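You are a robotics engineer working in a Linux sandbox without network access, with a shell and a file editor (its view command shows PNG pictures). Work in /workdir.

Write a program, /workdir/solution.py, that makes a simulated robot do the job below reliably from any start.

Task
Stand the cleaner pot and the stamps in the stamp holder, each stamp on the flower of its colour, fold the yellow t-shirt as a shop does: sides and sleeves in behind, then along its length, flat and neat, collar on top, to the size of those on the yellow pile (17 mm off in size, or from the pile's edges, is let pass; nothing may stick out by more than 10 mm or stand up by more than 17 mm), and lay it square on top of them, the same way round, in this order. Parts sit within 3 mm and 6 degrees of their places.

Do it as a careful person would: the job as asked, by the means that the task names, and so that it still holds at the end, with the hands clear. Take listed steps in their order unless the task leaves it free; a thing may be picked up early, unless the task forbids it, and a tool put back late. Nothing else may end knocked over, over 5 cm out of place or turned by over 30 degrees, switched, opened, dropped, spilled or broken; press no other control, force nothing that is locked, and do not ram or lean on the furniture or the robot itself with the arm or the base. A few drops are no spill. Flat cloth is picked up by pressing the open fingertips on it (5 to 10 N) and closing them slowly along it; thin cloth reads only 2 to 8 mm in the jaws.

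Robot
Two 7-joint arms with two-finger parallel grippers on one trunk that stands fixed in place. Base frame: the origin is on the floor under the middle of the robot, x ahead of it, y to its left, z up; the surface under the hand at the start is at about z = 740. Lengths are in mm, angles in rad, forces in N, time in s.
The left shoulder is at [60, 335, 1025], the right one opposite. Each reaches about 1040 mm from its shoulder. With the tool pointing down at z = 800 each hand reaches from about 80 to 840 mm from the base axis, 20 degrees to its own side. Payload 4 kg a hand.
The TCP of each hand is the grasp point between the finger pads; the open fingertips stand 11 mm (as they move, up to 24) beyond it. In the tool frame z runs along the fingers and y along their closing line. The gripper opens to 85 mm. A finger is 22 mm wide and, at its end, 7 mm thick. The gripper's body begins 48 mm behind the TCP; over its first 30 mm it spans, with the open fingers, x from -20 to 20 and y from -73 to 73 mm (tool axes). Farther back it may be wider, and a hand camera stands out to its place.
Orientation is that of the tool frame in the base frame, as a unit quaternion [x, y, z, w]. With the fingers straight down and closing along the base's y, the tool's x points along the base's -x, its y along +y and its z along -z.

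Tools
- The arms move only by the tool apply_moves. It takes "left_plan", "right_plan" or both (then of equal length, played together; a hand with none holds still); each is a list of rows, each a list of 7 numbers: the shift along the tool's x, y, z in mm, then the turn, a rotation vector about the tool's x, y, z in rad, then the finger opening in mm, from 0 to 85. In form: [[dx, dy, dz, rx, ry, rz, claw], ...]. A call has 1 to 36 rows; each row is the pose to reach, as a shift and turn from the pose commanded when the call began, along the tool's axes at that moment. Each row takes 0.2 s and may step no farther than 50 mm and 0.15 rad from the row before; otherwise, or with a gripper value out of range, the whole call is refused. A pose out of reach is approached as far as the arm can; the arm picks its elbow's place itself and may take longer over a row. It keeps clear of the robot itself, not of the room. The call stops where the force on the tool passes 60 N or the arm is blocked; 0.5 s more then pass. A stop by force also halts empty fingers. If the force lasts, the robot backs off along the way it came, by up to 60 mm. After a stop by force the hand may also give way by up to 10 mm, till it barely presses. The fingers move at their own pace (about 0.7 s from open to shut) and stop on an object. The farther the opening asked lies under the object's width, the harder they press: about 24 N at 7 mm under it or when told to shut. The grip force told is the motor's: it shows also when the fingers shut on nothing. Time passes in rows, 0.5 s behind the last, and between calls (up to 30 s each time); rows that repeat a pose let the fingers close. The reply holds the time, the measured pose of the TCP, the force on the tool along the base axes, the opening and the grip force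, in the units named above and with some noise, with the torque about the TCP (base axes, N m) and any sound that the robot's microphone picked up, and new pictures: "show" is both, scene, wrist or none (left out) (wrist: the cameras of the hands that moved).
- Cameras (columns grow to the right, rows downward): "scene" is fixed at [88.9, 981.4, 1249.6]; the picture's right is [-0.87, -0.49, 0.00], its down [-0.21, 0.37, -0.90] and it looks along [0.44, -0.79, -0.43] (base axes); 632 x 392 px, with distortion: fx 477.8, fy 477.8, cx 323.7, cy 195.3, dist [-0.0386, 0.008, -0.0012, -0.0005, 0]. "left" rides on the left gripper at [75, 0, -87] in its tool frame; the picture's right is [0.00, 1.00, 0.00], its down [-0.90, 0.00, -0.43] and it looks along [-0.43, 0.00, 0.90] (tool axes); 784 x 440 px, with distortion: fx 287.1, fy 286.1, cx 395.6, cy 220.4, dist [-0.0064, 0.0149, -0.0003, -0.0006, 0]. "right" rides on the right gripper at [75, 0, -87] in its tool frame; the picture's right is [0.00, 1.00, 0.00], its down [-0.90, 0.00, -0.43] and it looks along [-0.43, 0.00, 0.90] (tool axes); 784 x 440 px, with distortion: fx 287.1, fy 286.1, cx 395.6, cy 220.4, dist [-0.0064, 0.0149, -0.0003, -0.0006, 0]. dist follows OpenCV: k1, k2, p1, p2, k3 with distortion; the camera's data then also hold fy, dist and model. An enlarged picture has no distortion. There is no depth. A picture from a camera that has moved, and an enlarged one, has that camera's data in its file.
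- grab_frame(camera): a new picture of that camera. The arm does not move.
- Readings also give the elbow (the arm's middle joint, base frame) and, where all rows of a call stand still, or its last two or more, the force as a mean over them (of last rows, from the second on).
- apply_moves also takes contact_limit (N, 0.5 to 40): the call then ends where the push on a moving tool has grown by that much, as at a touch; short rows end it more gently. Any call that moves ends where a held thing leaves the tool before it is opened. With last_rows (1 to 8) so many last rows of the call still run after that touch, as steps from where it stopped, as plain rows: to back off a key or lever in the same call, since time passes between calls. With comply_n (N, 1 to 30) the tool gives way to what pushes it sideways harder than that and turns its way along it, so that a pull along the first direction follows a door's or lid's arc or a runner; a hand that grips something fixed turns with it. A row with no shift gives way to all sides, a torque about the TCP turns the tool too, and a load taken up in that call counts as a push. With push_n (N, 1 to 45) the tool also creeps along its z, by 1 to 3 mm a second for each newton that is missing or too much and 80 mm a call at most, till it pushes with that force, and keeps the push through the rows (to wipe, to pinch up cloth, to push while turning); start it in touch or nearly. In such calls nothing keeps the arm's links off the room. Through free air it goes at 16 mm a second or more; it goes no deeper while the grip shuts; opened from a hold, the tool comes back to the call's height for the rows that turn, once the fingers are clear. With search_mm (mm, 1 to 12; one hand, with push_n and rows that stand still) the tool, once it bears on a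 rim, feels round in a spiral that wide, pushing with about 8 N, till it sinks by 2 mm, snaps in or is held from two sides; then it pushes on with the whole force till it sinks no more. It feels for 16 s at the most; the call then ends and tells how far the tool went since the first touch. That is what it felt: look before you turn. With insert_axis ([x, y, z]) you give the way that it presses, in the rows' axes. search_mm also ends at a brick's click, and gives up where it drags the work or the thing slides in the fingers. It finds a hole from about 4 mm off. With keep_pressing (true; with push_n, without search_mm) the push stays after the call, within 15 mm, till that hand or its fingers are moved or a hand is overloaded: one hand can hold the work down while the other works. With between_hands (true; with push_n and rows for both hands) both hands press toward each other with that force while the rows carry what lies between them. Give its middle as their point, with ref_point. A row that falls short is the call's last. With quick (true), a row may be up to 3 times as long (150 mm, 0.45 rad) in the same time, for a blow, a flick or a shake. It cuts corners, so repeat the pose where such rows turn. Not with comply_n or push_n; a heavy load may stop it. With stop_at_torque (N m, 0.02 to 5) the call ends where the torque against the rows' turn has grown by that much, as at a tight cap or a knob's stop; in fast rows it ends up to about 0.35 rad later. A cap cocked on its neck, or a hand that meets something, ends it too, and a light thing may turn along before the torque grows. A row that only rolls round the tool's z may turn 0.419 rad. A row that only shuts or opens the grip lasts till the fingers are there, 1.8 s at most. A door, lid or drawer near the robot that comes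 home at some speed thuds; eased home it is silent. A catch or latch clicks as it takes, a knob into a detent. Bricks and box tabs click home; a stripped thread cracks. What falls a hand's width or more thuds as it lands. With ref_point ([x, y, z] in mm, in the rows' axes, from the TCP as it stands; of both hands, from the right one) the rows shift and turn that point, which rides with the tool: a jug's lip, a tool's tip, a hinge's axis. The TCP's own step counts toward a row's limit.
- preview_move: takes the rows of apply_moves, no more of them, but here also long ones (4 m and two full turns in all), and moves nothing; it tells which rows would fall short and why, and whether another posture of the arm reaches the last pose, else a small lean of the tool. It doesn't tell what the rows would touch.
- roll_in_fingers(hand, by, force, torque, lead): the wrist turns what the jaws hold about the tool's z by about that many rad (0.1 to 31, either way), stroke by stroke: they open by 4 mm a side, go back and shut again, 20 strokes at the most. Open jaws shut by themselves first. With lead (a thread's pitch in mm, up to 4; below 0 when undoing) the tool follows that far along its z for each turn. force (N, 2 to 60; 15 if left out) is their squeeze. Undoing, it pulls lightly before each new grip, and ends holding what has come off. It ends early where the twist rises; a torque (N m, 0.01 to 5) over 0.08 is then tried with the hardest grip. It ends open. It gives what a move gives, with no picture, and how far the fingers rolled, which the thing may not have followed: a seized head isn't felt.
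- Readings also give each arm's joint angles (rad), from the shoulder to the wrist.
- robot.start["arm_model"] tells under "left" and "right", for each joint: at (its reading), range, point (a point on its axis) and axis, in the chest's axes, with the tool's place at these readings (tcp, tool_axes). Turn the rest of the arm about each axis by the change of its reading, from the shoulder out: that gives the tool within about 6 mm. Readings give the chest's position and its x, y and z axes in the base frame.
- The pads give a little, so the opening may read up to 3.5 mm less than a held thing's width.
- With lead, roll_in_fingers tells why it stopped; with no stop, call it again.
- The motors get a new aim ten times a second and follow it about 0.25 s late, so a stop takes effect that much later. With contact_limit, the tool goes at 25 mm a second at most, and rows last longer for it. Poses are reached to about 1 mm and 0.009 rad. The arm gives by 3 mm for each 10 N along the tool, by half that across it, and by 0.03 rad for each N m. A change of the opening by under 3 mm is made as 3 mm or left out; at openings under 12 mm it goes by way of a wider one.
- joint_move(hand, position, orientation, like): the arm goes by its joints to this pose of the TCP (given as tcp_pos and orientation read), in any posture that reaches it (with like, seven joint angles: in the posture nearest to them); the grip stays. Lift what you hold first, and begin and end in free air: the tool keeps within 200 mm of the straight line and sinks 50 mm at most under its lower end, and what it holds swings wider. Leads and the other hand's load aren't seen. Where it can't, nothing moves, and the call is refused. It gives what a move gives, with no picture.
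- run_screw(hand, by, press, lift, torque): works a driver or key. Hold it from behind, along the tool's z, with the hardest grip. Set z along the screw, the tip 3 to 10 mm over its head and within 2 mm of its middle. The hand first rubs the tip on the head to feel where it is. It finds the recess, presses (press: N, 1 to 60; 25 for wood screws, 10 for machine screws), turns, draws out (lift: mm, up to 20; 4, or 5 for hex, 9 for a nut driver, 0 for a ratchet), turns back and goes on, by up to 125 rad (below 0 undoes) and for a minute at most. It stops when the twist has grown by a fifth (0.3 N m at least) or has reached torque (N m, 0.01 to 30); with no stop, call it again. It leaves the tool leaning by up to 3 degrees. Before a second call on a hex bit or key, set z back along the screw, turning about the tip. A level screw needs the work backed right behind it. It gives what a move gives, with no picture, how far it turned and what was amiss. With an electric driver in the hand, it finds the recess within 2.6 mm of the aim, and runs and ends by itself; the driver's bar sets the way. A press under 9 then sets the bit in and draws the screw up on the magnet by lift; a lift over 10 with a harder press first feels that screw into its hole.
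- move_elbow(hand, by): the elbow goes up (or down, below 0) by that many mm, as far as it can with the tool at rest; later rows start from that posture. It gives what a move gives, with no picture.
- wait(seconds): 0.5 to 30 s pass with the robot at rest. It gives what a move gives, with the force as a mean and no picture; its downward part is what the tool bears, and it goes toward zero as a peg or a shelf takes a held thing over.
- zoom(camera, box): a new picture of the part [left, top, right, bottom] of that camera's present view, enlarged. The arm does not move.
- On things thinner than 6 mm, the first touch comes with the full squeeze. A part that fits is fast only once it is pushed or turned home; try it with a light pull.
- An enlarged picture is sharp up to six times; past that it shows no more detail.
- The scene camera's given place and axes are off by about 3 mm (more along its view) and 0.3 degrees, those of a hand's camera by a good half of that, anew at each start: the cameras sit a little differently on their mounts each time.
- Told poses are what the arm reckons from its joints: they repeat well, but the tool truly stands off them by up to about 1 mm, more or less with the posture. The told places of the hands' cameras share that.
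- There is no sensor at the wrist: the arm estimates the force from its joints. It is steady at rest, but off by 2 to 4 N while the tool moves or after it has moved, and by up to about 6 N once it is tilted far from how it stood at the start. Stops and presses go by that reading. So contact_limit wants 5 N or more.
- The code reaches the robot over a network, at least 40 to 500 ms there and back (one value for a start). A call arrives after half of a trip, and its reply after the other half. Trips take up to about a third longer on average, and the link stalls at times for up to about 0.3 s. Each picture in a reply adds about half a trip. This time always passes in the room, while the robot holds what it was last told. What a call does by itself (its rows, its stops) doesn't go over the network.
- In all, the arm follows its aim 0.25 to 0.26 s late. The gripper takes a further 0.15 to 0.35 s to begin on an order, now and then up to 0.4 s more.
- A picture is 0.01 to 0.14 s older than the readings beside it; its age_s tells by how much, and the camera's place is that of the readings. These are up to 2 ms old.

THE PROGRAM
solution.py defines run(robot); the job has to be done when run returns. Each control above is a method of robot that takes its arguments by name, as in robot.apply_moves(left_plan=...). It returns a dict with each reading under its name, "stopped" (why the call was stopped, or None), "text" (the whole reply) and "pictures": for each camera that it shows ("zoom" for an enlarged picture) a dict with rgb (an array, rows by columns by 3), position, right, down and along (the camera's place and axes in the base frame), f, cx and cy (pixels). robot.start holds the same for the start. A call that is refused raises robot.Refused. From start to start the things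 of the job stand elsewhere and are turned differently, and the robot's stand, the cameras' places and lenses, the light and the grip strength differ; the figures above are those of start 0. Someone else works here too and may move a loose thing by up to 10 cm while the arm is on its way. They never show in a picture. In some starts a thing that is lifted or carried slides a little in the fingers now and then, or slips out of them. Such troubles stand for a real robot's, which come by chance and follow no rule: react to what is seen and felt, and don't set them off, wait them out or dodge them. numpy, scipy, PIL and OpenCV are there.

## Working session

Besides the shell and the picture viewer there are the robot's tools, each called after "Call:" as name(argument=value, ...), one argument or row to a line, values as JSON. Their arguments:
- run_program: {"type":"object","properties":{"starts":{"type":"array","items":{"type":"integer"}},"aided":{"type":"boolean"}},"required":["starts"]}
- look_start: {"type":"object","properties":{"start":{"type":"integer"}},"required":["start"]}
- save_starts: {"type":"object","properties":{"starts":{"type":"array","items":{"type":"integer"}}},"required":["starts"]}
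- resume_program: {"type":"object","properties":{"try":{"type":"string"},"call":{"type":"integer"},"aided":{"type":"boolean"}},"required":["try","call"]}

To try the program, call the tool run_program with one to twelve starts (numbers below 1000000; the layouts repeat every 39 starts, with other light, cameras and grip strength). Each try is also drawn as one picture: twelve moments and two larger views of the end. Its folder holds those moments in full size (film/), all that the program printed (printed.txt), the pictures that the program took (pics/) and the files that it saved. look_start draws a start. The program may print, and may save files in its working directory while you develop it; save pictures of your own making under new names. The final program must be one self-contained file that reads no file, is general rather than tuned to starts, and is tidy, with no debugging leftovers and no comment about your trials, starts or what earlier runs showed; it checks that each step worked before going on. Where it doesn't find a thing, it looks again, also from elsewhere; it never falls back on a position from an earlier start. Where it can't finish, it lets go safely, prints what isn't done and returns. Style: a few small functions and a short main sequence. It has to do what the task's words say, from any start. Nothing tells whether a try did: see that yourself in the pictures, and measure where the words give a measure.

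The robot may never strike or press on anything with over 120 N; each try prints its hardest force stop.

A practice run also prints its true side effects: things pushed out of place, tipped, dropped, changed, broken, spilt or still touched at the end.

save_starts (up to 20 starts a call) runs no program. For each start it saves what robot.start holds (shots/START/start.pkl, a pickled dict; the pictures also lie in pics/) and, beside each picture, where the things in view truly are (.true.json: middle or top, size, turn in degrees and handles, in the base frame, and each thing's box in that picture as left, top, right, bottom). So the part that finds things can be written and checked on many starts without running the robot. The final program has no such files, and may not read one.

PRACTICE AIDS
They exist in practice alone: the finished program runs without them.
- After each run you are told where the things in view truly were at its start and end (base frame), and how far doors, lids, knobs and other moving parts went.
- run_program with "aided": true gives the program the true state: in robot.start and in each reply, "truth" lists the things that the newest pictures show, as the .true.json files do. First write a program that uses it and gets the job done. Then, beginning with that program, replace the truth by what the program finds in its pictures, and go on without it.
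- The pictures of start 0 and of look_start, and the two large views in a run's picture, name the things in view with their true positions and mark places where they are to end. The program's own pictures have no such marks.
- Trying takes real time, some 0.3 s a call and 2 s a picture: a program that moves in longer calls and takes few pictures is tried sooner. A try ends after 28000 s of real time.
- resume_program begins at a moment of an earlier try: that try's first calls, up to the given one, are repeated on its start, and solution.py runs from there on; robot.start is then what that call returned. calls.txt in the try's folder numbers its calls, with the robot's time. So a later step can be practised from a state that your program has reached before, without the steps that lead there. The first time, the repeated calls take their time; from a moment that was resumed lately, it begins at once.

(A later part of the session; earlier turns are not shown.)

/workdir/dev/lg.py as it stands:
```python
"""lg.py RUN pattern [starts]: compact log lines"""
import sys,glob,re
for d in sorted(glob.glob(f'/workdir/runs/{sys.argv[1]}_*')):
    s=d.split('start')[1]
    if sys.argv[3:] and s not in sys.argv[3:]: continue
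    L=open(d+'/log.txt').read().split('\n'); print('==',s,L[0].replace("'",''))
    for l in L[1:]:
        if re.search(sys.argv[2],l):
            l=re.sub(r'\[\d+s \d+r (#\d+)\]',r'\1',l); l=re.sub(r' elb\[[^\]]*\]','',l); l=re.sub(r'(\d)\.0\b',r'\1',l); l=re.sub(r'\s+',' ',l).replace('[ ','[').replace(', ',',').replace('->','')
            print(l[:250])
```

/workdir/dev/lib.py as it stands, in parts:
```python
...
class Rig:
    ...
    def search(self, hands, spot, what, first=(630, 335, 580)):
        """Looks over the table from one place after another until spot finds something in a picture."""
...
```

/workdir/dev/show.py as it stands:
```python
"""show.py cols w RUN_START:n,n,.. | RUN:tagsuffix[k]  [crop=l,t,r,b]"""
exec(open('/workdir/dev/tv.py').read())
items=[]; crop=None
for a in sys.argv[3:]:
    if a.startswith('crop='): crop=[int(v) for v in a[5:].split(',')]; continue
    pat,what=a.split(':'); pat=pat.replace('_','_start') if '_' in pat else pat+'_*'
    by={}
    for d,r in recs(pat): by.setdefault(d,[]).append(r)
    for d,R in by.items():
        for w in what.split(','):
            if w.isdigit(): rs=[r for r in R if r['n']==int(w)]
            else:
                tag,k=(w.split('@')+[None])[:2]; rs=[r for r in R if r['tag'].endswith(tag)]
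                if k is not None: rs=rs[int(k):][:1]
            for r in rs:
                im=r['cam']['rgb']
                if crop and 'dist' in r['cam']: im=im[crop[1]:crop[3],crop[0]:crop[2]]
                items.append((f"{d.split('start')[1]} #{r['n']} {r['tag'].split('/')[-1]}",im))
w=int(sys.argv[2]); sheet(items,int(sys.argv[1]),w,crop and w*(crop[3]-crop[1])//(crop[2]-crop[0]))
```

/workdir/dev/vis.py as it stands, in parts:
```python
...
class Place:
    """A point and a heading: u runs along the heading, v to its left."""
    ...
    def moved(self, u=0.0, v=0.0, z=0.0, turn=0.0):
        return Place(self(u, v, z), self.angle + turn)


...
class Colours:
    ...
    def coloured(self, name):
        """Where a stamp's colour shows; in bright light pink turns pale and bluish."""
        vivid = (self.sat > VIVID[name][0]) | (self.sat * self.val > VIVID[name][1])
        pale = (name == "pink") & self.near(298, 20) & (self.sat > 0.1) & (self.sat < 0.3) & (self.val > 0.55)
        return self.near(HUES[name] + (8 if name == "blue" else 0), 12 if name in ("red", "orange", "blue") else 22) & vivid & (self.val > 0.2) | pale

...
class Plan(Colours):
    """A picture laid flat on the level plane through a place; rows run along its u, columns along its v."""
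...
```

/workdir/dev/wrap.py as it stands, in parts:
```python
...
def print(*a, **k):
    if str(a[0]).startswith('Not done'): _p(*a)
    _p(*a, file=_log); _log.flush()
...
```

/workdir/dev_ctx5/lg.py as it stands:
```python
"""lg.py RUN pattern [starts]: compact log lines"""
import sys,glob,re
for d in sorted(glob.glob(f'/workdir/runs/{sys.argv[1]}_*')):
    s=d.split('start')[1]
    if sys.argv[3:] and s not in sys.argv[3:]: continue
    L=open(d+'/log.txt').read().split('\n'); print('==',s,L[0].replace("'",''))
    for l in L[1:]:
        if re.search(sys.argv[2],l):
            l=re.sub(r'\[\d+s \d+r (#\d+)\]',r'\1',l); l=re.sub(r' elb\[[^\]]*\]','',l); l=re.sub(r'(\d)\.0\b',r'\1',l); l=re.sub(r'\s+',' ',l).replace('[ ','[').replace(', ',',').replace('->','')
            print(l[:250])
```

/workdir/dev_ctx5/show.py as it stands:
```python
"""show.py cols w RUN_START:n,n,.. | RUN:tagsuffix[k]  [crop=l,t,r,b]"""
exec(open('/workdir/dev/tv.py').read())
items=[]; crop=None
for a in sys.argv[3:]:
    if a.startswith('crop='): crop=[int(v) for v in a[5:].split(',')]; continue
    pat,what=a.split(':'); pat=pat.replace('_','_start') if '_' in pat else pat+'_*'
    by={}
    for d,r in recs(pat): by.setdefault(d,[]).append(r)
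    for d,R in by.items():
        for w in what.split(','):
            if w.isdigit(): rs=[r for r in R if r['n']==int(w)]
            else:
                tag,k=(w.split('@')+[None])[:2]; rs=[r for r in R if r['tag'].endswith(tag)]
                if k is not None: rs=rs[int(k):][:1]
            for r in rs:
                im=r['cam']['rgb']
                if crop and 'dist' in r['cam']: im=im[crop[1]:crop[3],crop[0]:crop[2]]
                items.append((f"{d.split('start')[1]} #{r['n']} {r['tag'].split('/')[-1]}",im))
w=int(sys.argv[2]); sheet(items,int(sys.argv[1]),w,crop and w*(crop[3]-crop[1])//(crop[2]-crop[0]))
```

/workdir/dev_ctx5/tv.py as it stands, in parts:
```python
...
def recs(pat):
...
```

View /workdir/viz/s.png

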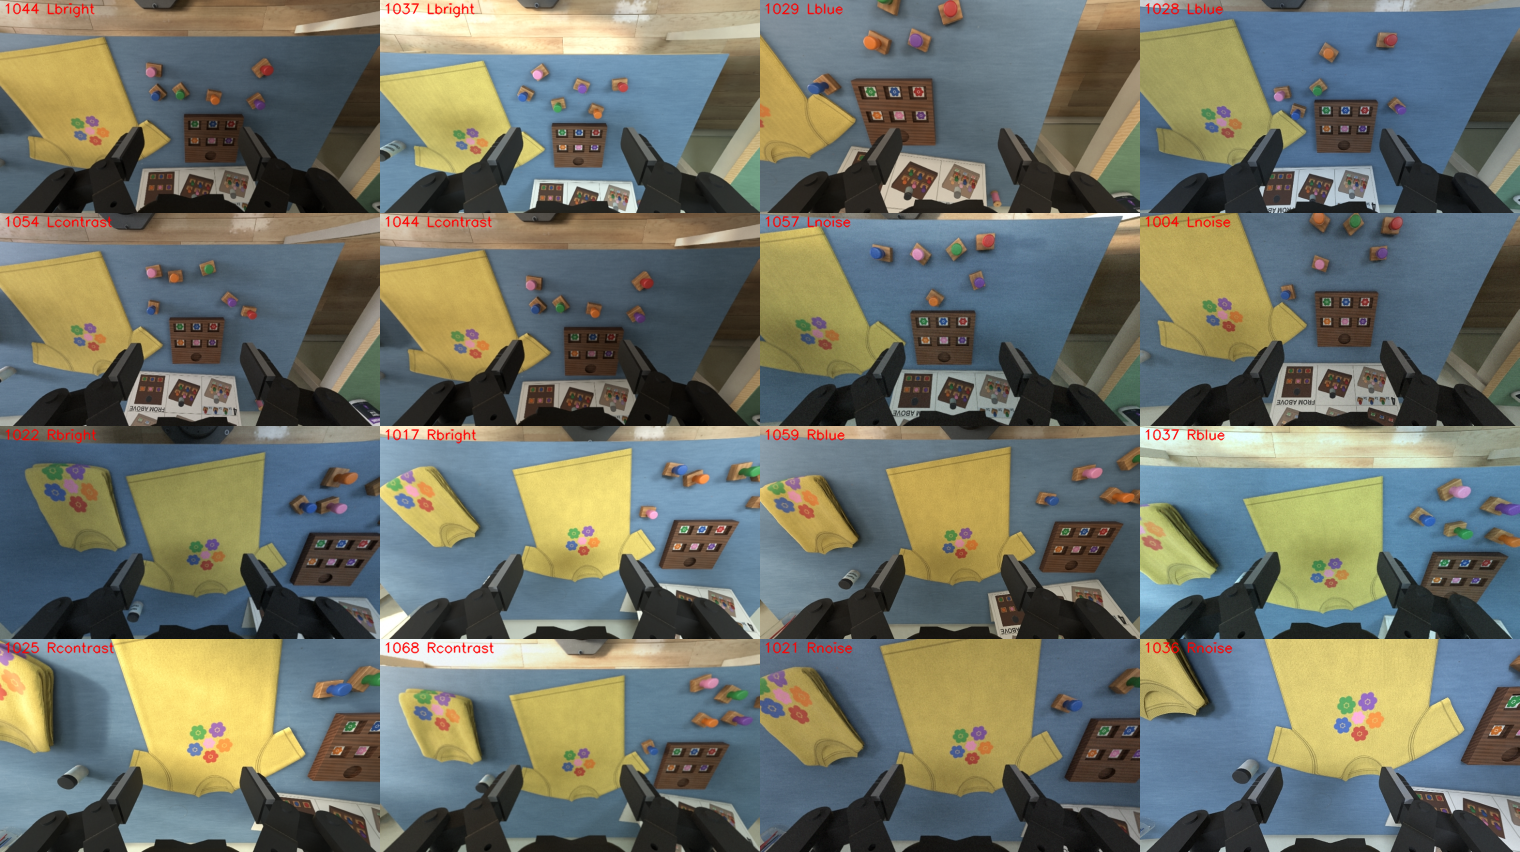

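Call:
run_program(
  starts=[359,378,1044,1037,1028,1029,1022,1017,1025,1010,382,388],
  aided=true,
)

```text
start 359: the program ran to its end; ended at 713 s after 449 calls; force stops 0; side effects: none; picture: runs/030_start359/film.png
truly, at the start (base frame, mm): red fabric stamp middle [445.0, 577.0, 764.0], turned -95.0 degrees; blue fabric stamp middle [391.0, 245.0, 764.0], turned -133.0 degrees; green fabric stamp middle [346.0, 413.0, 764.0], turned -51.0 degrees; purple fabric stamp middle [433.0, 495.0, 764.0], turned -89.0 degrees; pink fabric stamp middle [393.0, 314.0, 764.0], turned -69.0 degrees; orange fabric stamp middle [326.0, 301.0, 764.0], turned -8.0 degrees; cleaner pot middle [791.0, -247.0, 769.0], turned -76.0 degrees; yellow t-shirt middle [526.0, 1.0, 742.0], its own corners (two of the hem, then the upper outer ends) [[271.0, 129.0, 742.0], [323.0, -200.0, 742.0], [679.0, -230.0, 743.0], [600.0, 268.0, 743.0]], the middle of its top edge [726.0, 33.0, 742.0], 100% lying open; stamp holder middle [571.0, 400.0, 751.0], turned -90.0 degrees; leaflet middle [839.0, 390.0, 873.0], turned -89.0 degrees; folded yellow t-shirt middle [415.0, -313.0, 771.0], turned -89.0 degrees; folded yellow t-shirt middle [414.0, -322.0, 750.0], turned -92.0 degrees
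truly, at the end (base frame, mm): red fabric stamp middle [505.0, 457.0, 777.0], turned -90.0 degrees; blue fabric stamp middle [505.0, 400.0, 777.0], turned -90.0 degrees; green fabric stamp middle [505.0, 342.0, 777.0], turned -90.0 degrees; purple fabric stamp middle [571.0, 459.0, 777.0], turned -90.0 degrees; pink fabric stamp middle [510.0, 627.0, 764.0], turned -174.0 degrees; orange fabric stamp middle [572.0, 343.0, 777.0], turned -90.0 degrees; cleaner pot middle [634.0, 400.0, 782.0], turned 21.0 degrees; yellow t-shirt middle [526.0, 1.0, 742.0], its own corners (two of the hem, then the upper outer ends) [[271.0, 129.0, 742.0], [323.0, -200.0, 742.0], [679.0, -230.0, 743.0], [600.0, 268.0, 743.0]], the middle of its top edge [726.0, 33.0, 742.0], 100% lying open; stamp holder middle [571.0, 400.0, 751.0], turned -90.0 degrees; folded yellow t-shirt middle [415.0, -313.0, 771.0], turned -89.0 degrees; folded yellow t-shirt middle [414.0, -322.0, 750.0], turned -92.0 degrees
Not done: fill the stamp holder, fold the t-shirt, lay it on the pile (the pink stamp cannot be put in its pocket)

start 378: the program ran to its end; ended at 577 s after 319 calls; force stops 0; side effects: none; picture: runs/030_start378/film.png
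truly, at the start (base frame, mm): red fabric stamp middle [409.0, 368.0, 764.0], turned -95.0 degrees; blue fabric stamp middle [593.0, 109.0, 764.0], turned -2.0 degrees; green fabric stamp middle [410.0, 286.0, 764.0], turned 148.0 degrees; purple fabric stamp middle [593.0, 399.0, 764.0], turned -85.0 degrees; pink fabric stamp middle [398.0, 152.0, 764.0], turned -22.0 degrees; orange fabric stamp middle [533.0, 261.0, 764.0], turned -65.0 degrees; cleaner pot middle [865.0, -454.0, 769.0], turned 108.0 degrees; yellow t-shirt middle [626.0, -149.0, 742.0], its own corners (two of the hem, then the upper outer ends) [[371.0, -21.0, 742.0], [423.0, -350.0, 742.0], [779.0, -380.0, 743.0], [700.0, 118.0, 743.0]], the middle of its top edge [826.0, -117.0, 742.0], 100% lying open; stamp holder middle [671.0, 250.0, 751.0], turned -90.0 degrees; folded yellow t-shirt middle [571.0, -552.0, 771.0], turned -108.0 degrees; folded yellow t-shirt middle [567.0, -559.0, 750.0], turned -111.0 degrees
truly, at the end (base frame, mm): red fabric stamp middle [603.0, 309.0, 777.0], turned -91.0 degrees; blue fabric stamp middle [593.0, 109.0, 764.0], turned -2.0 degrees; green fabric stamp middle [410.0, 286.0, 764.0], turned 148.0 degrees; purple fabric stamp middle [669.0, 308.0, 777.0], turned -90.0 degrees; pink fabric stamp middle [669.0, 251.0, 777.0], turned -91.0 degrees; orange fabric stamp middle [668.0, 193.0, 777.0], turned -91.0 degrees; cleaner pot middle [730.0, 251.0, 782.0], turned -127.0 degrees; yellow t-shirt middle [626.0, -149.0, 742.0], its own corners (two of the hem, then the upper outer ends) [[371.0, -21.0, 742.0], [423.0, -350.0, 742.0], [779.0, -380.0, 743.0], [700.0, 118.0, 743.0]], the middle of its top edge [826.0, -117.0, 742.0], 100% lying open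; folded yellow t-shirt middle [571.0, -552.0, 771.0], turned -108.0 degrees; folded yellow t-shirt middle [567.0, -559.0, 750.0], turned -111.0 degrees
Not done: fill the stamp holder, fold the t-shirt, lay it on the pile (the orange stamp cannot be put in its pocket)

start 1044: the program ran to its end; ended at 596 s after 259 calls; force stops 0; side effects: none; picture: runs/030_start1044/film.png
truly, at the start (base frame, mm): red fabric stamp middle [482.0, 420.0, 764.0], turned -46.0 degrees; blue fabric stamp middle [551.0, 136.0, 764.0], turned -139.0 degrees; green fabric stamp middle [546.0, 202.0, 764.0], turned 36.0 degrees; purple fabric stamp middle [577.0, 422.0, 764.0], turned 128.0 degrees; pink fabric stamp middle [486.0, 132.0, 764.0], turned -98.0 degrees; orange fabric stamp middle [562.0, 296.0, 764.0], turned -101.0 degrees; cleaner pot middle [823.0, -468.0, 769.0], turned -53.0 degrees; yellow t-shirt middle [662.0, -113.0, 742.0], its own corners (two of the hem, then the upper outer ends) [[407.0, 15.0, 742.0], [459.0, -314.0, 742.0], [815.0, -344.0, 743.0], [736.0, 154.0, 743.0]], the middle of its top edge [862.0, -81.0, 742.0], 100% lying open; stamp holder middle [721.0, 300.0, 751.0], turned -90.0 degrees
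truly, at the end (base frame, mm): red fabric stamp middle [655.0, 358.0, 777.0], turned -90.0 degrees; blue fabric stamp middle [656.0, 301.0, 777.0], turned -90.0 degrees; green fabric stamp middle [656.0, 242.0, 777.0], turned 90.0 degrees; purple fabric stamp middle [722.0, 359.0, 777.0], turned 90.0 degrees; pink fabric stamp middle [722.0, 301.0, 777.0], turned -90.0 degrees; orange fabric stamp middle [722.0, 243.0, 777.0], turned -90.0 degrees; cleaner pot middle [783.0, 300.0, 782.0], turned 21.0 degrees; yellow t-shirt middle [587.0, -474.0, 792.0], its own corners (two of the hem, then the upper outer ends) [[673.0, -439.0, 789.0], [669.0, -506.0, 791.0], [599.0, -443.0, 790.0], [641.0, -513.0, 795.0]], the middle of its top edge [705.0, -469.0, 783.0], 30% lying open; folded yellow t-shirt middle [595.0, -472.0, 771.0], turned -87.0 degrees; folded yellow t-shirt middle [595.0, -479.0, 750.0], turned -90.0 degrees

start 1037: the program ran to its end; ended at 495 s after 254 calls; force stops 0; side effects: none; picture: runs/030_start1037/film.png
truly, at the start (base frame, mm): red fabric stamp middle [536.0, 365.0, 764.0], turned -83.0 degrees; blue fabric stamp middle [565.0, 86.0, 764.0], turned -121.0 degrees; green fabric stamp middle [600.0, 184.0, 764.0], turned -78.0 degrees; purple fabric stamp middle [540.0, 253.0, 764.0], turned -110.0 degrees; pink fabric stamp middle [502.0, 136.0, 764.0], turned -56.0 degrees; orange fabric stamp middle [621.0, 302.0, 764.0], turned -112.0 degrees; cleaner pot middle [769.0, -400.0, 769.0], turned -130.0 degrees; yellow t-shirt middle [726.0, -149.0, 742.0], its own corners (two of the hem, then the upper outer ends) [[471.0, -21.0, 742.0], [523.0, -350.0, 742.0], [879.0, -381.0, 743.0], [800.0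, 118.0, 743.0]], the middle of its top edge [926.0, -118.0, 742.0], 100% lying open; stamp holder middle [771.0, 250.0, 751.0], turned -90.0 degrees
truly, at the end (base frame, mm): red fabric stamp middle [705.0, 308.0, 777.0], turned -90.0 degrees; blue fabric stamp middle [706.0, 250.0, 777.0], turned -90.0 degrees; green fabric stamp middle [705.0, 193.0, 777.0], turned -90.0 degrees; purple fabric stamp middle [772.0, 308.0, 777.0], turned -90.0 degrees; pink fabric stamp middle [772.0, 251.0, 777.0], turned -90.0 degrees; orange fabric stamp middle [772.0, 191.0, 777.0], turned -90.0 degrees; cleaner pot middle [833.0, 250.0, 782.0], turned -67.0 degrees; yellow t-shirt middle [639.0, -570.0, 791.0], its own corners (two of the hem, then the upper outer ends) [[709.0, -508.0, 792.0], [719.0, -570.0, 790.0], [642.0, -509.0, 791.0], [702.0, -598.0, 795.0]], the middle of its top edge [747.0, -552.0, 783.0], 27% lying open; folded yellow t-shirt middle [675.0, -573.0, 771.0], turned -74.0 degrees; folded yellow t-shirt middle [667.0, -572.0, 750.0], turned -78.0 degrees

start 1028: the program ran to its end; ended at 491 s after 265 calls; force stops 0; side effects: none; picture: runs/030_start1028/film.png
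truly, at the start (base frame, mm): red fabric stamp middle [415.0, 442.0, 764.0], turned -93.0 degrees; blue fabric stamp middle [608.0, 207.0, 764.0], turned -110.0 degrees; green fabric stamp middle [535.0, 271.0, 764.0], turned -53.0 degrees; purple fabric stamp middle [591.0, 502.0, 764.0], turned -129.0 degrees; pink fabric stamp middle [551.0, 169.0, 764.0], turned -83.0 degrees; orange fabric stamp middle [443.0, 301.0, 764.0], turned -123.0 degrees; cleaner pot middle [736.0, -465.0, 769.0], turned 116.0 degrees; yellow t-shirt middle [626.0, -49.0, 742.0], its own corners (two of the hem, then the upper outer ends) [[371.0, 79.0, 742.0], [423.0, -250.0, 742.0], [779.0, -281.0, 743.0], [700.0, 218.0, 743.0]], the middle of its top edge [826.0, -17.0, 742.0], 100% lying open; stamp holder middle [671.0, 350.0, 751.0], turned -90.0 degrees; folded yellow t-shirt middle [534.0, -474.0, 771.0], turned -83.0 degrees; folded yellow t-shirt middle [536.0, -478.0, 750.0], turned -86.0 degrees
truly, at the end (base frame, mm): red fabric stamp middle [603.0, 407.0, 777.0], turned -90.0 degrees; blue fabric stamp middle [603.0, 350.0, 777.0], turned -90.0 degrees; green fabric stamp middle [603.0, 292.0, 777.0], turned -90.0 degrees; purple fabric stamp middle [669.0, 408.0, 777.0], turned -90.0 degrees; pink fabric stamp middle [669.0, 350.0, 777.0], turned -90.0 degrees; orange fabric stamp middle [670.0, 292.0, 777.0], turned -90.0 degrees; cleaner pot middle [731.0, 349.0, 782.0], turned -154.0 degrees; yellow t-shirt middle [529.0, -477.0, 792.0], its own corners (two of the hem, then the upper outer ends) [[615.0, -422.0, 788.0], [617.0, -496.0, 790.0], [544.0, -437.0, 789.0], [579.0, -508.0, 795.0]], the middle of its top edge [643.0, -466.0, 783.0], 28% lying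 open; folded yellow t-shirt middle [534.0, -474.0, 771.0], turned -83.0 degrees; folded yellow t-shirt middle [536.0, -478.0, 750.0], turned -86.0 degrees; stamp holder middle [669.0, 350.0, 751.0], turned -90.0 degrees

start 1029: the program ran to its end; ended at 580 s after 327 calls; force stops 0; side effects: none; picture: runs/030_start1029/film.png
truly, at the start (base frame, mm): red fabric stamp middle [444.0, 487.0, 764.0], turned -73.0 degrees; blue fabric stamp middle [589.0, 193.0, 764.0], turned -150.0 degrees; green fabric stamp middle [424.0, 372.0, 764.0], turned -23.0 degrees; purple fabric stamp middle [493.0, 422.0, 764.0], turned -113.0 degrees; pink fabric stamp middle [394.0, 288.0, 764.0], turned -69.0 degrees; orange fabric stamp middle [498.0, 335.0, 764.0], turned -117.0 degrees; cleaner pot middle [727.0, -384.0, 769.0], turned 20.0 degrees; yellow t-shirt middle [626.0, -49.0, 742.0], its own corners (two of the hem, then the upper outer ends) [[371.0, 79.0, 742.0], [423.0, -250.0, 742.0], [779.0, -281.0, 743.0], [700.0, 218.0, 743.0]], the middle of its top edge [826.0, -17.0, 742.0], 100% lying open; stamp holder middle [671.0, 350.0, 751.0], turned -90.0 degrees; leaflet middle [916.0, 374.0, 873.0], turned -100.0 degrees
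truly, at the end (base frame, mm): red fabric stamp middle [604.0, 409.0, 777.0], turned -90.0 degrees; blue fabric stamp middle [604.0, 350.0, 777.0], turned -90.0 degrees; green fabric stamp middle [605.0, 293.0, 777.0], turned -90.0 degrees; purple fabric stamp middle [670.0, 409.0, 777.0], turned -90.0 degrees; pink fabric stamp middle [671.0, 351.0, 777.0], turned -90.0 degrees; orange fabric stamp middle [671.0, 293.0, 777.0], turned -89.0 degrees; cleaner pot middle [732.0, 350.0, 782.0], turned 104.0 degrees; yellow t-shirt middle [525.0, -447.0, 792.0], its own corners (two of the hem, then the upper outer ends) [[610.0, -413.0, 789.0], [599.0, -479.0, 791.0], [570.0, -406.0, 791.0], [564.0, -495.0, 796.0]], the middle of its top edge [645.0, -449.0, 782.0], 30% lying open; folded yellow t-shirt middle [530.0, -450.0, 771.0], turned -96.0 degrees; folded yellow t-shirt middle [527.0, -464.0, 750.0], turned -98.0 degrees; stamp holder middle [670.0, 350.0, 751.0], turned -90.0 degrees

start 1022: the program ran to its end; ended at 341 s after 172 calls; force stops 0; side effects: none; picture: runs/030_start1022/film.png
truly, at the start (base frame, mm): red fabric stamp middle [444.0, 577.0, 764.0], turned -95.0 degrees; blue fabric stamp middle [391.0, 245.0, 764.0], turned -133.0 degrees; green fabric stamp middle [346.0, 413.0, 764.0], turned -51.0 degrees; purple fabric stamp middle [433.0, 495.0, 764.0], turned -89.0 degrees; pink fabric stamp middle [393.0, 314.0, 764.0], turned -69.0 degrees; orange fabric stamp middle [326.0, 301.0, 764.0], turned -8.0 degrees; cleaner pot middle [791.0, -247.0, 769.0], turned -76.0 degrees; yellow t-shirt middle [526.0, 1.0, 742.0], its own corners (two of the hem, then the upper outer ends) [[271.0, 129.0, 742.0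], [323.0, -200.0, 742.0], [679.0, -230.0, 743.0], [600.0, 268.0, 743.0]], the middle of its top edge [726.0, 33.0, 742.0], 100% lying open; stamp holder middle [571.0, 400.0, 751.0], turned -90.0 degrees; folded yellow t-shirt middle [415.0, -313.0, 771.0], turned -89.0 degrees; folded yellow t-shirt middle [414.0, -321.0, 750.0], turned -92.0 degrees
truly, at the end (base frame, mm): red fabric stamp middle [444.0, 577.0, 764.0], turned -95.0 degrees; blue fabric stamp middle [391.0, 245.0, 764.0], turned -133.0 degrees; green fabric stamp middle [346.0, 413.0, 764.0], turned -51.0 degrees; purple fabric stamp middle [433.0, 495.0, 764.0], turned -89.0 degrees; pink fabric stamp middle [393.0, 314.0, 764.0], turned -69.0 degrees; orange fabric stamp middle [326.0, 301.0, 764.0], turned -8.0 degrees; cleaner pot middle [332.0, -474.0, 769.0], turned -40.0 degrees; yellow t-shirt middle [526.0, 1.0, 742.0], its own corners (two of the hem, then the upper outer ends) [[271.0, 129.0, 742.0], [323.0, -200.0, 742.0], [679.0, -230.0, 743.0], [600.0, 268.0, 743.0]], the middle of its top edge [726.0, 33.0, 742.0], 100% lying open; stamp holder middle [570.0, 400.0, 751.0], turned -90.0 degrees; folded yellow t-shirt middle [415.0, -313.0, 771.0], turned -89.0 degrees; folded yellow t-shirt middle [414.0, -321.0, 750.0], turned -92.0 degrees
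Not done: fill the stamp holder, fold the t-shirt, lay it on the pile (the cleaner pot cannot be put in its pocket)

start 1017: the program ran to its end; ended at 633 s after 296 calls; force stops 0; side effects: none; picture: runs/030_start1017/film.png
truly, at the start (base frame, mm): red fabric stamp middle [386.0, 388.0, 764.0], turned -47.0 degrees; blue fabric stamp middle [375.0, 150.0, 764.0], turned -99.0 degrees; green fabric stamp middle [383.0, 327.0, 764.0], turned -172.0 degrees; purple fabric stamp middle [469.0, 428.0, 764.0], turned -92.0 degrees; pink fabric stamp middle [495.0, 108.0, 764.0], turned -91.0 degrees; orange fabric stamp middle [398.0, 213.0, 764.0], turned -67.0 degrees; cleaner pot middle [784.0, -455.0, 769.0], turned -42.0 degrees; yellow t-shirt middle [576.0, -99.0, 742.0], its own corners (two of the hem, then the upper outer ends) [[321.0, 29.0, 742.0], [373.0, -300.0, 742.0], [729.0, -330.0, 743.0], [650.0, 168.0, 743.0]], the middle of its top edge [776.0, -67.0, 742.0], 100% lying open; stamp holder middle [621.0, 300.0, 751.0], turned -90.0 degrees
truly, at the end (base frame, mm): red fabric stamp middle [555.0, 358.0, 777.0], turned -90.0 degrees; blue fabric stamp middle [556.0, 301.0, 777.0], turned -91.0 degrees; green fabric stamp middle [555.0, 242.0, 777.0], turned -90.0 degrees; purple fabric stamp middle [622.0, 358.0, 777.0], turned -90.0 degrees; pink fabric stamp middle [622.0, 300.0, 777.0], turned -90.0 degrees; orange fabric stamp middle [623.0, 242.0, 777.0], turned -90.0 degrees; cleaner pot middle [683.0, 300.0, 782.0], turned 90.0 degrees; yellow t-shirt middle [495.0, -545.0, 792.0], its own corners (two of the hem, then the upper outer ends) [[552.0, -483.0, 788.0], [572.0, -541.0, 790.0], [497.0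, -502.0, 790.0], [564.0, -559.0, 796.0]], the middle of its top edge [609.0, -499.0, 771.0], 30% lying open; folded yellow t-shirt middle [497.0, -550.0, 750.0], turned -69.0 degrees; stamp holder middle [621.0, 300.0, 751.0], turned -90.0 degrees

start 1025: the program ran to its end; ended at 499 s after 269 calls; force stops 0; side effects: none; picture: runs/030_start1025/film.png
truly, at the start (base frame, mm): red fabric stamp middle [349.0, 375.0, 764.0], turned -81.0 degrees; blue fabric stamp middle [471.0, 157.0, 764.0], turned -85.0 degrees; green fabric stamp middle [455.0, 217.0, 764.0], turned -21.0 degrees; purple fabric stamp middle [525.0, 432.0, 764.0], turned -116.0 degrees; pink fabric stamp middle [360.0, 231.0, 764.0], turned -72.0 degrees; orange fabric stamp middle [427.0, 297.0, 764.0], turned -138.0 degrees; cleaner pot middle [694.0, -467.0, 769.0], turned 31.0 degrees; yellow t-shirt middle [576.0, -99.0, 742.0], its own corners (two of the hem, then the upper outer ends) [[321.0, 29.0, 742.0], [373.0, -300.0, 742.0], [729.0, -330.0, 743.0], [650.0, 168.0, 743.0]], the middle of its top edge [776.0, -67.0, 742.0], 100% lying open; stamp holder middle [621.0, 300.0, 751.0], turned -90.0 degrees
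truly, at the end (base frame, mm): red fabric stamp middle [555.0, 359.0, 777.0], turned -90.0 degrees; blue fabric stamp middle [556.0, 301.0, 777.0], turned -90.0 degrees; green fabric stamp middle [556.0, 242.0, 777.0], turned -91.0 degrees; purple fabric stamp middle [621.0, 359.0, 777.0], turned -90.0 degrees; pink fabric stamp middle [621.0, 301.0, 777.0], turned -90.0 degrees; orange fabric stamp middle [622.0, 242.0, 777.0], turned -91.0 degrees; cleaner pot middle [683.0, 301.0, 782.0], turned 133.0 degrees; yellow t-shirt middle [494.0, -543.0, 793.0], its own corners (two of the hem, then the upper outer ends) [[589.0, -532.0, 789.0], [552.0, -591.0, 791.0], [559.0, -522.0, 790.0], [519.0, -597.0, 795.0]], the middle of its top edge [601.0, -586.0, 783.0], 29% lying open; folded yellow t-shirt middle [499.0, -545.0, 771.0], turned -112.0 degrees; folded yellow t-shirt middle [493.0, -548.0, 750.0], turned -115.0 degrees; stamp holder middle [621.0, 300.0, 751.0], turned -90.0 degrees

start 1010: the program ran to its end; ended at 488 s after 266 calls; force stops 0; side effects: none; picture: runs/030_start1010/film.png
truly, at the start (base frame, mm): red fabric stamp middle [410.0, 354.0, 764.0], turned -103.0 degrees; blue fabric stamp middle [418.0, 78.0, 764.0], turned -108.0 degrees; green fabric stamp middle [523.0, 180.0, 764.0], turned -25.0 degrees; purple fabric stamp middle [484.0, 320.0, 764.0], turned -63.0 degrees; pink fabric stamp middle [422.0, 177.0, 764.0], turned -81.0 degrees; orange fabric stamp middle [527.0, 241.0, 764.0], turned -99.0 degrees; cleaner pot middle [881.0, -429.0, 769.0], turned 101.0 degrees; yellow t-shirt middle [626.0, -149.0, 742.0], its own corners (two of the hem, then the upper outer ends) [[371.0, -21.0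, 742.0], [423.0, -350.0, 742.0], [779.0, -380.0, 743.0], [700.0, 118.0, 743.0]], the middle of its top edge [826.0, -117.0, 742.0], 100% lying open; stamp holder middle [671.0, 250.0, 751.0], turned -90.0 degrees
truly, at the end (base frame, mm): red fabric stamp middle [605.0, 308.0, 777.0], turned -90.0 degrees; blue fabric stamp middle [605.0, 250.0, 777.0], turned -90.0 degrees; green fabric stamp middle [606.0, 193.0, 777.0], turned -90.0 degrees; purple fabric stamp middle [672.0, 309.0, 777.0], turned -90.0 degrees; pink fabric stamp middle [672.0, 250.0, 777.0], turned -90.0 degrees; orange fabric stamp middle [672.0, 193.0, 777.0], turned -90.0 degrees; cleaner pot middle [733.0, 250.0, 782.0], turned -149.0 degrees; yellow t-shirt middle [558.0, -598.0, 792.0], its own corners (two of the hem, then the upper outer ends) [[611.0, -531.0, 787.0], [644.0, -590.0, 792.0], [530.0, -567.0, 789.0], [623.0, -608.0, 796.0]], the middle of its top edge [674.0, -560.0, 783.0], 30% lying open; folded yellow t-shirt middle [560.0, -592.0, 771.0], turned -64.0 degrees; folded yellow t-shirt middle [562.0, -603.0, 750.0], turned -67.0 degrees

start 382: the program ran to its end; ended at 589 s after 271 calls; force stops 0; side effects: none; picture: runs/030_start382/film.png
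truly, at the start (base frame, mm): red fabric stamp middle [515.0, 540.0, 764.0], turned -99.0 degrees; blue fabric stamp middle [511.0, 215.0, 764.0], turned -176.0 degrees; green fabric stamp middle [380.0, 421.0, 764.0], turned -57.0 degrees; purple fabric stamp middle [459.0, 473.0, 764.0], turned -98.0 degrees; pink fabric stamp middle [423.0, 241.0, 764.0], turned -39.0 degrees; orange fabric stamp middle [470.0, 375.0, 764.0], turned -89.0 degrees; cleaner pot middle [741.0, -305.0, 769.0], turned 173.0 degrees; yellow t-shirt middle [576.0, 1.0, 742.0], its own corners (two of the hem, then the upper outer ends) [[321.0, 129.0, 742.0], [373.0, -200.0, 742.0], [729.0, -230.0, 743.0], [650.0, 268.0, 743.0]], the middle of its top edge [776.0, 33.0, 742.0], 100% lying open; stamp holder middle [621.0, 400.0, 751.0], turned -90.0 degrees; folded yellow t-shirt middle [501.0, -329.0, 771.0], turned -75.0 degrees; folded yellow t-shirt middle [504.0, -331.0, 750.0], turned -78.0 degrees; leaflet middle [902.0, 429.0, 873.0], turned -99.0 degrees
truly, at the end (base frame, mm): red fabric stamp middle [555.0, 458.0, 777.0], turned -90.0 degrees; blue fabric stamp middle [555.0, 400.0, 777.0], turned -90.0 degrees; green fabric stamp middle [555.0, 343.0, 777.0], turned -90.0 degrees; purple fabric stamp middle [621.0, 459.0, 777.0], turned -90.0 degrees; pink fabric stamp middle [621.0, 401.0, 777.0], turned -90.0 degrees; orange fabric stamp middle [621.0, 343.0, 777.0], turned -90.0 degrees; cleaner pot middle [683.0, 400.0, 782.0], turned -124.0 degrees; yellow t-shirt middle [498.0, -333.0, 792.0], its own corners (two of the hem, then the upper outer ends) [[574.0, -271.0, 790.0], [588.0, -338.0, 792.0], [507.0, -300.0, 787.0], [551.0, -357.0, 796.0]], the middle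 of its top edge [606.0, -298.0, 783.0], 28% lying open; folded yellow t-shirt middle [502.0, -329.0, 771.0], turned -75.0 degrees; folded yellow t-shirt middle [504.0, -331.0, 750.0], turned -78.0 degrees; stamp holder middle [621.0, 400.0, 751.0], turned -90.0 degrees

start 388: the program ran to its end; ended at 642 s after 301 calls; force stops 0; side effects: none; picture: runs/030_start388/film.png
truly, at the start (base frame, mm): red fabric stamp middle [567.0, 612.0, 764.0], turned -59.0 degrees; blue fabric stamp middle [664.0, 323.0, 764.0], turned 13.0 degrees; green fabric stamp middle [566.0, 370.0, 764.0], turned -42.0 degrees; purple fabric stamp middle [579.0, 530.0, 764.0], turned -88.0 degrees; pink fabric stamp middle [511.0, 304.0, 764.0], turned -92.0 degrees; orange fabric stamp middle [478.0, 408.0, 764.0], turned -127.0 degrees; cleaner pot middle [828.0, -214.0, 769.0], turned 90.0 degrees; yellow t-shirt middle [676.0, 51.0, 742.0], its own corners (two of the hem, then the upper outer ends) [[421.0, 179.0, 742.0], [473.0, -150.0, 742.0], [829.0, -181.0, 743.0], [750.0, 318.0, 743.0]], the middle of its top edge [876.0, 83.0, 742.0], 100% lying open; folded yellow t-shirt middle [564.0, -310.0, 771.0], turned -92.0 degrees; stamp holder middle [721.0, 450.0, 751.0], turned -90.0 degrees; folded yellow t-shirt middle [563.0, -321.0, 750.0], turned -95.0 degrees
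truly, at the end (base frame, mm): red fabric stamp middle [655.0, 507.0, 777.0], turned -90.0 degrees; blue fabric stamp middle [654.0, 450.0, 777.0], turned 90.0 degrees; green fabric stamp middle [653.0, 392.0, 777.0], turned -91.0 degrees; purple fabric stamp middle [720.0, 508.0, 777.0], turned -90.0 degrees; pink fabric stamp middle [720.0, 450.0, 777.0], turned -90.0 degrees; orange fabric stamp middle [720.0, 392.0, 777.0], turned -90.0 degrees; cleaner pot middle [781.0, 449.0, 782.0], turned 136.0 degrees; yellow t-shirt middle [556.0, -304.0, 792.0], its own corners (two of the hem, then the upper outer ends) [[645.0, -257.0, 790.0], [637.0, -336.0, 790.0], [572.0, -264.0, 790.0], [584.0, -345.0, 795.0]], the middle of its top edge [664.0, -319.0, 783.0], 28% lying open; folded yellow t-shirt middle [565.0, -310.0, 771.0], turned -92.0 degrees; folded yellow t-shirt middle [563.0, -321.0, 750.0], turned -95.0 degrees; stamp holder middle [719.0, 449.0, 751.0], turned -90.0 degrees
```

```bash
cd /workdir && python3 dev/lg.py 030 'search|fit |insert|rescue|lacks|bring|fallen' 359 | grep -v refit | sed -n '14,32p' | cut -c1-150; python3 dev/lg.py 030 'search|fit |insert|rescue|lacks|bring|fallen' 378 | grep -v refit| sed -n '20,42p' | cut -c1-150; python3 dev/lg.py 030 'search|fit |insert|rescue|lacks|bring|fallen' 1022 | grep -v refit| sed -n '1,26p' | cut -c1-150
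```

```text
#49 search  P(432,492.8,740,0) 
#51 fit  P(432.8,492.8,740,0.8) ('purple',[[433,495,764],-89,0])
#53 fit  P(433.2,493.4,740,0.9) ('purple',[[433,495,764],-89,0])
#63 insert  True 
#65 lacks  (pink orange red blue green) 
#67 search  P(392,311.5,740,0) 
#69 fit  P(392.8,312.1,740,21.2) ('pink',[[393,314,764],-69,0])
#71 fit  P(393.6,311.7,740,21.2) ('pink',[[393,314,764],-69,0])
#81 insert  True 
#83 lacks  (orange red blue green) 
#85 search  P(326,298.9,740,0) 
#87 fit  P(326.1,298.8,740,81.8) ('orange',[[326,301,764],-8,0])
#89 fit  P(328.7,301.1,740,81.7) ('orange',[[326,301,764],-8,0])
#99 insert  True 
#101 lacks  (red blue green) 
#103 search  P(444,573.8,740,0) 
#105 fit  P(444.7,575,740,-5.2) ('red',[[445,577,764],-95,0])
#107 fit  P(444.8,575.1,740,-5.1) ('red',[[445,577,764],-95,0])
#117 insert  True 
#69 fit  P(398.8,151.3,740,68.5) ('pink',[[398,152,764],-22,0])
#71 fit  P(398.4,152.6,740,68.3) ('pink',[[398,152,764],-22,0])
#97 insert  True 
#99 lacks  (pink orange red blue green) 
#101 search  P(400,150.4,740,0) 
#103 fit  P(396.3,147.3,740,73) ('pink',[[396,148,764],-17,0])
#105 fit  P(395.7,148.7,740,72.9) ('pink',[[396,148,764],-17,0])
#115 insert  True 
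#117 lacks  (orange red blue green) 
#119 spot_fallen  None ('orange',[[533,261,764],-65,0])
#122 search  P(522,-491.2,740,0) 
#124 search  P(430,43.2,740,0) 
#126 fit  None ('orange',[[533,261,764],-65,0])
#126 bring_nearer  None 
#128 spot_fallen  None ('orange',[[533,261,764],-65,0])
#128 rescue  None 
#131 lacks  (orange red blue green) 
#133 search  P(534,261.3,740,0) 
#135 fit  P(533.3,261,740,25) ('orange',[[533,261,764],-65,0])
#137 fit  P(533.7,261.2,740,25.1) ('orange',[[533,261,764],-65,0])
#147 insert  True 
#149 lacks  (orange red blue green) 
#151 spot_fallen  (P(668,195.2,793,0) False) ('orange',[[671,191,777],-90,0])
== 1022 layout 8 {stereo: 1}
#6 search  P(574,398.9,740,0) 
#10 lacks  (pot purple pink orange red blue green) 
#13 search  P(792,-248.8,740,0) 
#15 search  P(330,-475.4,740,0) 
#17 fit  P(791.1,-245.9,740,3.5) ('pot',[[791,-247,769],-76,0])
#19 fit  P(791.2,-246.6,740,3.5) ('pot',[[791,-247,769],-76,0])
#28 bring_nearer  P(330,-475.4,740,0) 
#31 lacks  (pot purple pink orange red blue green) 
#33 fit  P(331.9,-473.9,740,8.4) ('pot',[[329,-476,769],-50,0])
#35 fit  P(331.3,-474.4,740,-69.9) ('pot',[[329,-476,769],-50,0])
#49 insert  True 
#51 lacks  (pot purple pink orange red blue green) 
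#54 spot_fallen  (P(814,-798,760,-180) True) ('pot',[[332,-475,769],-45,0])
#54 search  P(814,-798,760,-180) 
#56 search  P(402,3.2,740,0) 
#58 fit  None ('pot',[[332,-475,769],-45,0])
#58 bring_nearer  None 
#60 spot_fallen  None ('pot',[[332,-475,769],-45,0])
#60 rescue  None 
#63 lacks  (pot purple pink orange red blue green) 
#66 spot_fallen  (P(822,-820.4,760,-130) True) ('pot',[[332,-475,769],-45,0])
#66 search  P(822,-820.4,760,-130) 
#68 search  P(406,0.3,740,0) 
#70 fit  None ('pot',[[332,-475,769],-45,0])
#70 bring_nearer  None 
```

```bash
cd /workdir && python3 dev/lg.py 030 'search|insert|rescue|lacks|fallen' 359 | sed -n '18,30p' | cut -c1-110; python3 dev/lg.py 030 'lower|held_place|!!' 378 1022 | cut -c1-150 | grep -E '==|#(4[0-9]|[789][0-9])'; python3 dev/show.py 4 390 030_359:lacks@5,lacks@6 030_378:119,149 030_1022:15,33,53,54
```

```text
#103 search  P(444,573.8,740,0) 
#117 insert  True 
#119 lacks  (blue green) 
#121 search  P(390,242.9,740,0) 
#135 insert  True 
#137 lacks  (orange green) 
#139 spot_fallen  (P(568,341.1,793,0) False) ('orange',[[571,342,777],-90,0])
#139 search  P(568,341.1,793,0) 
#141 insert  False 
#143 spot_fallen  (P(571,340.1,793,0) False) ('orange',[[571,342,777],-90,0])
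#145 spot_fallen  (P(571,341.1,793,0) False) ('orange',[[571,342,777],-90,0])
#147 search  P(490,661.4,740,0) 
#161 rescue  P(490,661.4,740,0) 
== 1022 layout 8 {stereo: 1}
#44 lower  18.31 (array([0.9,-0.1,18.3,-0.2,0.1,-0. ]),39.2)
#48 lower  17.35 (array([1.3,-1.6,17.4,0.1,-0.3,0.3]),39.2)
== 378 layout 27 {stereo: 1}
#44 lower  0.10 (array([0.4,0. ,0.1,0.1,-0.1,-0.2]),40.5)
#75 held_place  P(397.9,152.9,818,68.4) 
#80 lower  7.10 (array([0.9,-0.4,7.1,0. ,-0.3,0.1]),23.7)
#83 lower  6.30 (array([0.8,0.3,6.3,0.1,-0.5,-0.1]),23.7)
#86 lower  6.10 (array([0.2,1.2,6.1,-0.1,0.1,-0.2]),23.7)
#89 lower  8.40 (array([0.9,-0.9,8.4,0.1,-0.1,-0.2]),23.7)
#92 lower  5.90 (array([0. ,-0. ,5.9,0. ,-0.1,0.3]),23.7)
#96 lower  0.60 (array([-0.6,-0.1,0.6,-0.1,-0.1,-0.1]),23.7)
```

View /workdir/viz/s.png

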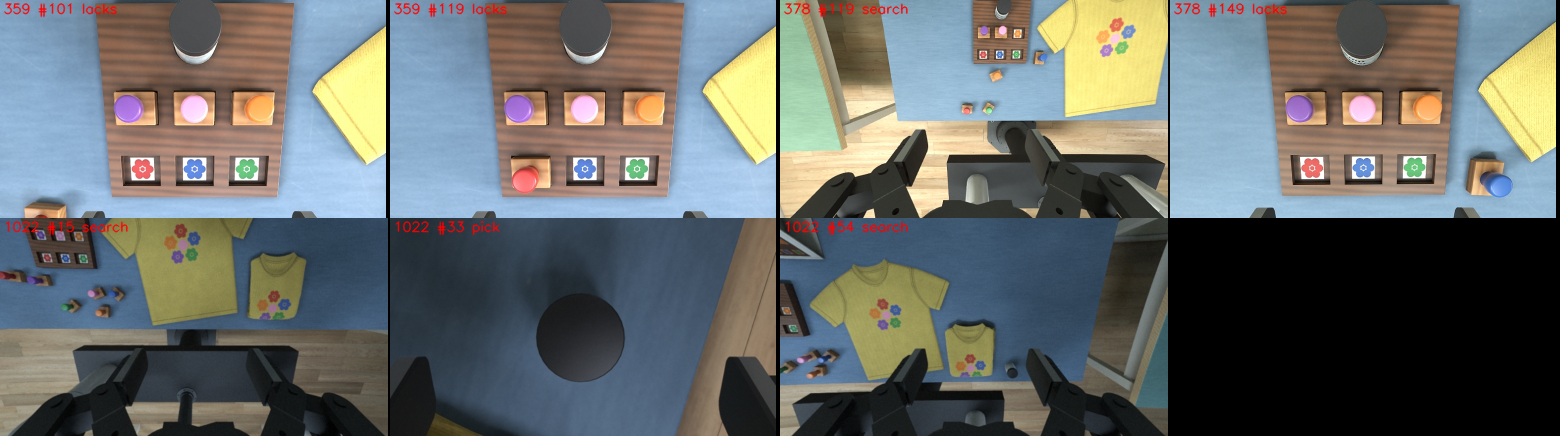

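```bash
cd /workdir && cat dev/ev2.py; cat > /tmp/a.py <<'E'
exec(open('/workdir/dev/tv.py').read())
for pat,ns in (('030_start359',(137,)),('030_start378',(119,149)),('030_start1037',None),('030_start1044',None),('030_start382',None)):
  R=[r for d,r in recs(pat)]
  for r in ([r for r in R if r['n'] in ns] if ns else [r for r in R if r['tag'].endswith('lacks')][-1:]):
    cam=r['cam']; print(pat,r['n'],(cam['gain']*255).round(2).tolist())
    for c in ('orange','pink','red'):
        if c not in r['T']: continue
        t=r['T'][c]; pl=Place(np.array(t['centre'])+(0,0,22),t['yaw']); p=Plan(cam,pl,(12,12),.5); m=np.hypot(p.u,p.v)<9
        print('   ',c,np.median(p.rgb[m]/cam['gain'],0),np.percentile(p.hue[m],(10,50,90)),np.percentile(p.sat[m],(10,50,90)).round(2).tolist(),np.median(p.val[m]).round(2),p.coloured(c)[m].mean().round(2),end='')
        p=Plan(cam,pl.moved(z=-30),(19,15),.5); m=(np.abs(p.u)>16)&(np.abs(p.v)<13)
        print(' wood',np.percentile(p.rgb[m]/cam['gain'],70,axis=0),np.median(p.hue[m]).round(),np.median(p.sat[m]).round(2))
E
python3 /tmp/a.py; python3 - <<'E'
import glob,re,numpy as np
R=[]
for d in sorted(glob.glob('/workdir/runs/02[2-5]_*')+glob.glob('/workdir/runs/030_*')):
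    L=open(d+'/log.txt').read(); m=re.search(r'bring_nearer  -> P\(([-\d.]+),([-\d.]+)',L)
    if m: x,y=float(m[1]),float(m[2]); R.append((int(np.hypot(x-60,abs(y)+335)),int(x),int(y),L.split()[1]))
print(sorted(R)[-16:],len(R))
E
```

```text
"""ev2.py PAT: scores of stands_at against the truth"""
exec(open('/workdir/dev/tv.py').read())
import collections
S=collections.defaultdict(list); H={}
for pat in sys.argv[1:]:
  for d,r in recs(pat):
    if not r['tag'].endswith('lacks') or 'dist' in r['cam'] or 'holder' not in r['T']: continue
    t=r['T']['holder']; sh,place=fit_outline(r['cam'],HOLDER,Place((*t['centre'][:2],740),t['yaw']+90),6)
    if d not in H:
        s,cols,_=read_labels(r['cam'],place); H[d]=dict(zip(['pot']+cols,[POT_POCKET]+POCKETS))
    for name,pk in H[d].items():
        pocket=place.moved(*pk,POCKET_FLOOR); t=r['T'].get('cleaner' if name=='pot' else name); th=Thing(name)
        seated=bool(t and t['tilt']<10 and np.hypot(*pocket.local(t['centre']))<5)
        plan=Plan(r['cam'],pocket.moved(z=th.top-3),(45,45),0.5)
        sc,top=match_standing(plan,name)
        i=tuple(np.array(plan.u.shape)//2)
        S[name,seated].append((sc,np.hypot(*pocket.local(top())),*[plan.share(plan.wood&(plan.val>v),disc(22))[i] for v in(.3,.4,.5)],plan.share((plan.sat<.15)&(plan.val>.6),disc(22))[i],th.stands_at(r['cam'],pocket)))
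np.set_printoptions(precision=2)
for k in sorted(S): a=np.array(S[k],float); print(k,len(a),a.min(0),a.max(0))
if os.environ.get('SH'):
    items=[]
    for pat in sys.argv[1:]:
      last=None
      for d,r in recs(pat):
        if not r['tag'].endswith('lacks') or 'dist' in r['cam'] or 'holder' not in r['T']: continue
        t=r['T']['holder']; sh,place=fit_outline(r['cam'],HOLDER,Place((*t['centre'][:2],740),t['yaw']+90),6)
        for name in ('purple','pink'):
            pocket=place.moved(*H[d][name],POCKET_FLOOR); t=r['T'].get(name); th=Thing(name)
            seated=bool(t and t['tilt']<10 and np.hypot(*pocket.local(t['centre']))<5)
            if th.stands_at(r['cam'],pocket)!=seated and last!=(d,name,str(t and t['centre'])):
                last=(d,name,str(t and t['centre'])); print(d,r['n'],name,t and (t['centre'],t['tilt'],pocket.local(t['centre'])))
                items.append((d[-8:]+name,Plan(r['cam'],pocket.moved(z=45),(45,45),0.4).rgb))
    sheet(items[:18],6,220,220)
030_start359 137 [0.65, 0.66, 0.67]
    orange [254.8 187.7 100.2] [32.3 34.6 36.2] [0.52, 0.59, 0.64] 0.65 0.58 wood [254.5 191.2 120.6] 29.0 0.49
    pink [254.8 216.3 254.8] [283.8 287.8 290. ] [0.13, 0.17, 0.2] 0.67 0.98 wood [238.  182.5 133.7] 26.0 0.43
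    red [254.8 129.  130.4] [355.9 358.1 359.2] [0.4, 0.49, 0.54] 0.65 0.94 wood [247.1 188.2 144. ] 27.0 0.4
030_start378 119 [0.66, 0.67, 0.71]
    orange [254.9 184.1 112.2] [29.2 29.6 30.6] [0.44, 0.52, 0.58] 0.66 0.13 wood [230.7 187.3 142.6] 28.0 0.35
    pink [254.7 199.5 238.2] [292.1 298.  304.4] [0.21, 0.21, 0.22] 0.66 1.0 wood [220.5 170.8 124.2] 29.0 0.41
    red [254.7 133.1 128.1] [356.2 358.4 359.5] [0.4, 0.47, 0.51] 0.66 0.94 wood [219.2 182.9 146.8] 28.0 0.26
030_start378 149 [0.67, 0.68, 0.72]
    orange [254.8 175.1 100.6] [27.8 28.4 28.9] [0.5, 0.57, 0.64] 0.67 0.54 wood [245.5 182.1 123.3] 29.0 0.45
    pink [254.8 204.4 242.6] [281.1 292.8 305.4] [0.2, 0.21, 0.23] 0.68 0.97 wood [235.1 183.4 127.6] 30.0 0.42
    red [0. 0. 0.] [0. 0. 0.] [0.0, 0.0, 0.0] 0.0 0.0 wood [0. 0. 0.] 0.0 0.0
030_start1037 253 [0.74, 0.71, 0.72]
    orange [255.  176.9  99.2] [27.2 27.5 28. ] [0.56, 0.62, 0.67] 0.74 0.99 wood [249.  184.3 129.6] 28.0 0.47
    pink [254.9 205.2 253.2] [306.7 308.1 314.5] [0.2, 0.23, 0.26] 0.74 1.0 wood [221.3 176.2 127.2] 28.0 0.44
    red [243.  121.  121.3] [357.3 358.7 359.6] [0.47, 0.52, 0.56] 0.7 1.0 wood [229.3 177.6 137.4] 28.0 0.41
030_start1044 258 [0.85, 0.88, 0.96]
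    orange [253.2 147.   75.1] [23.6 24.3 24.9] [0.6, 0.66, 0.7] 0.84 1.0 wood [243.7 161.8 107.8] 26.0 0.46
    pink [253.7 164.1 193.4] [317.7 325.2 327.7] [0.28, 0.33, 0.35] 0.84 0.99 wood [203.4 147.5 100.5] 26.0 0.45
    red [203.6  76.5  69.9] [  0.2   0.9 359.6] [0.53, 0.61, 0.65] 0.68 1.0 wood [191.7 139.6  95.8] 26.0 0.51
030_start382 270 [1.09, 1.06, 1.01]
    orange [193.3 115.8  65.9] [22.1 23.1 23.9] [0.62, 0.68, 0.72] 0.83 1.0 wood [177.5 124.   91. ] 26.0 0.48
    pink [194.9 131.  173.6] [328.2 329.7 331.2] [0.33, 0.35, 0.36] 0.84 1.0 wood [149.2 114.7  87.7] 26.0 0.46
    red [158.9  73.   77.9] [  0.4 358.7 359.7] [0.51, 0.56, 0.6] 0.68 1.0 wood [154.2  95.5  83.9] 27.0 0.46
[(749, 506, 267, '36'), (752, 374, -349, '3'), (754, 378, -349, '6'), (754, 382, -347, '3'), (756, 378, -351, '17'), (765, 622, -185, '1'), (777, 630, -193, '1'), (793, 590, 255, '37'), (798, 594, 258, '37'), (807, 482, -353, '24'), (809, 674, -192, '37'), (810, 678, -188, '37'), (853, 326, -476, '8'), (854, 330, -475, '8'), (856, 330, -478, '8'), (860, 330, -481, '8')] 49
```

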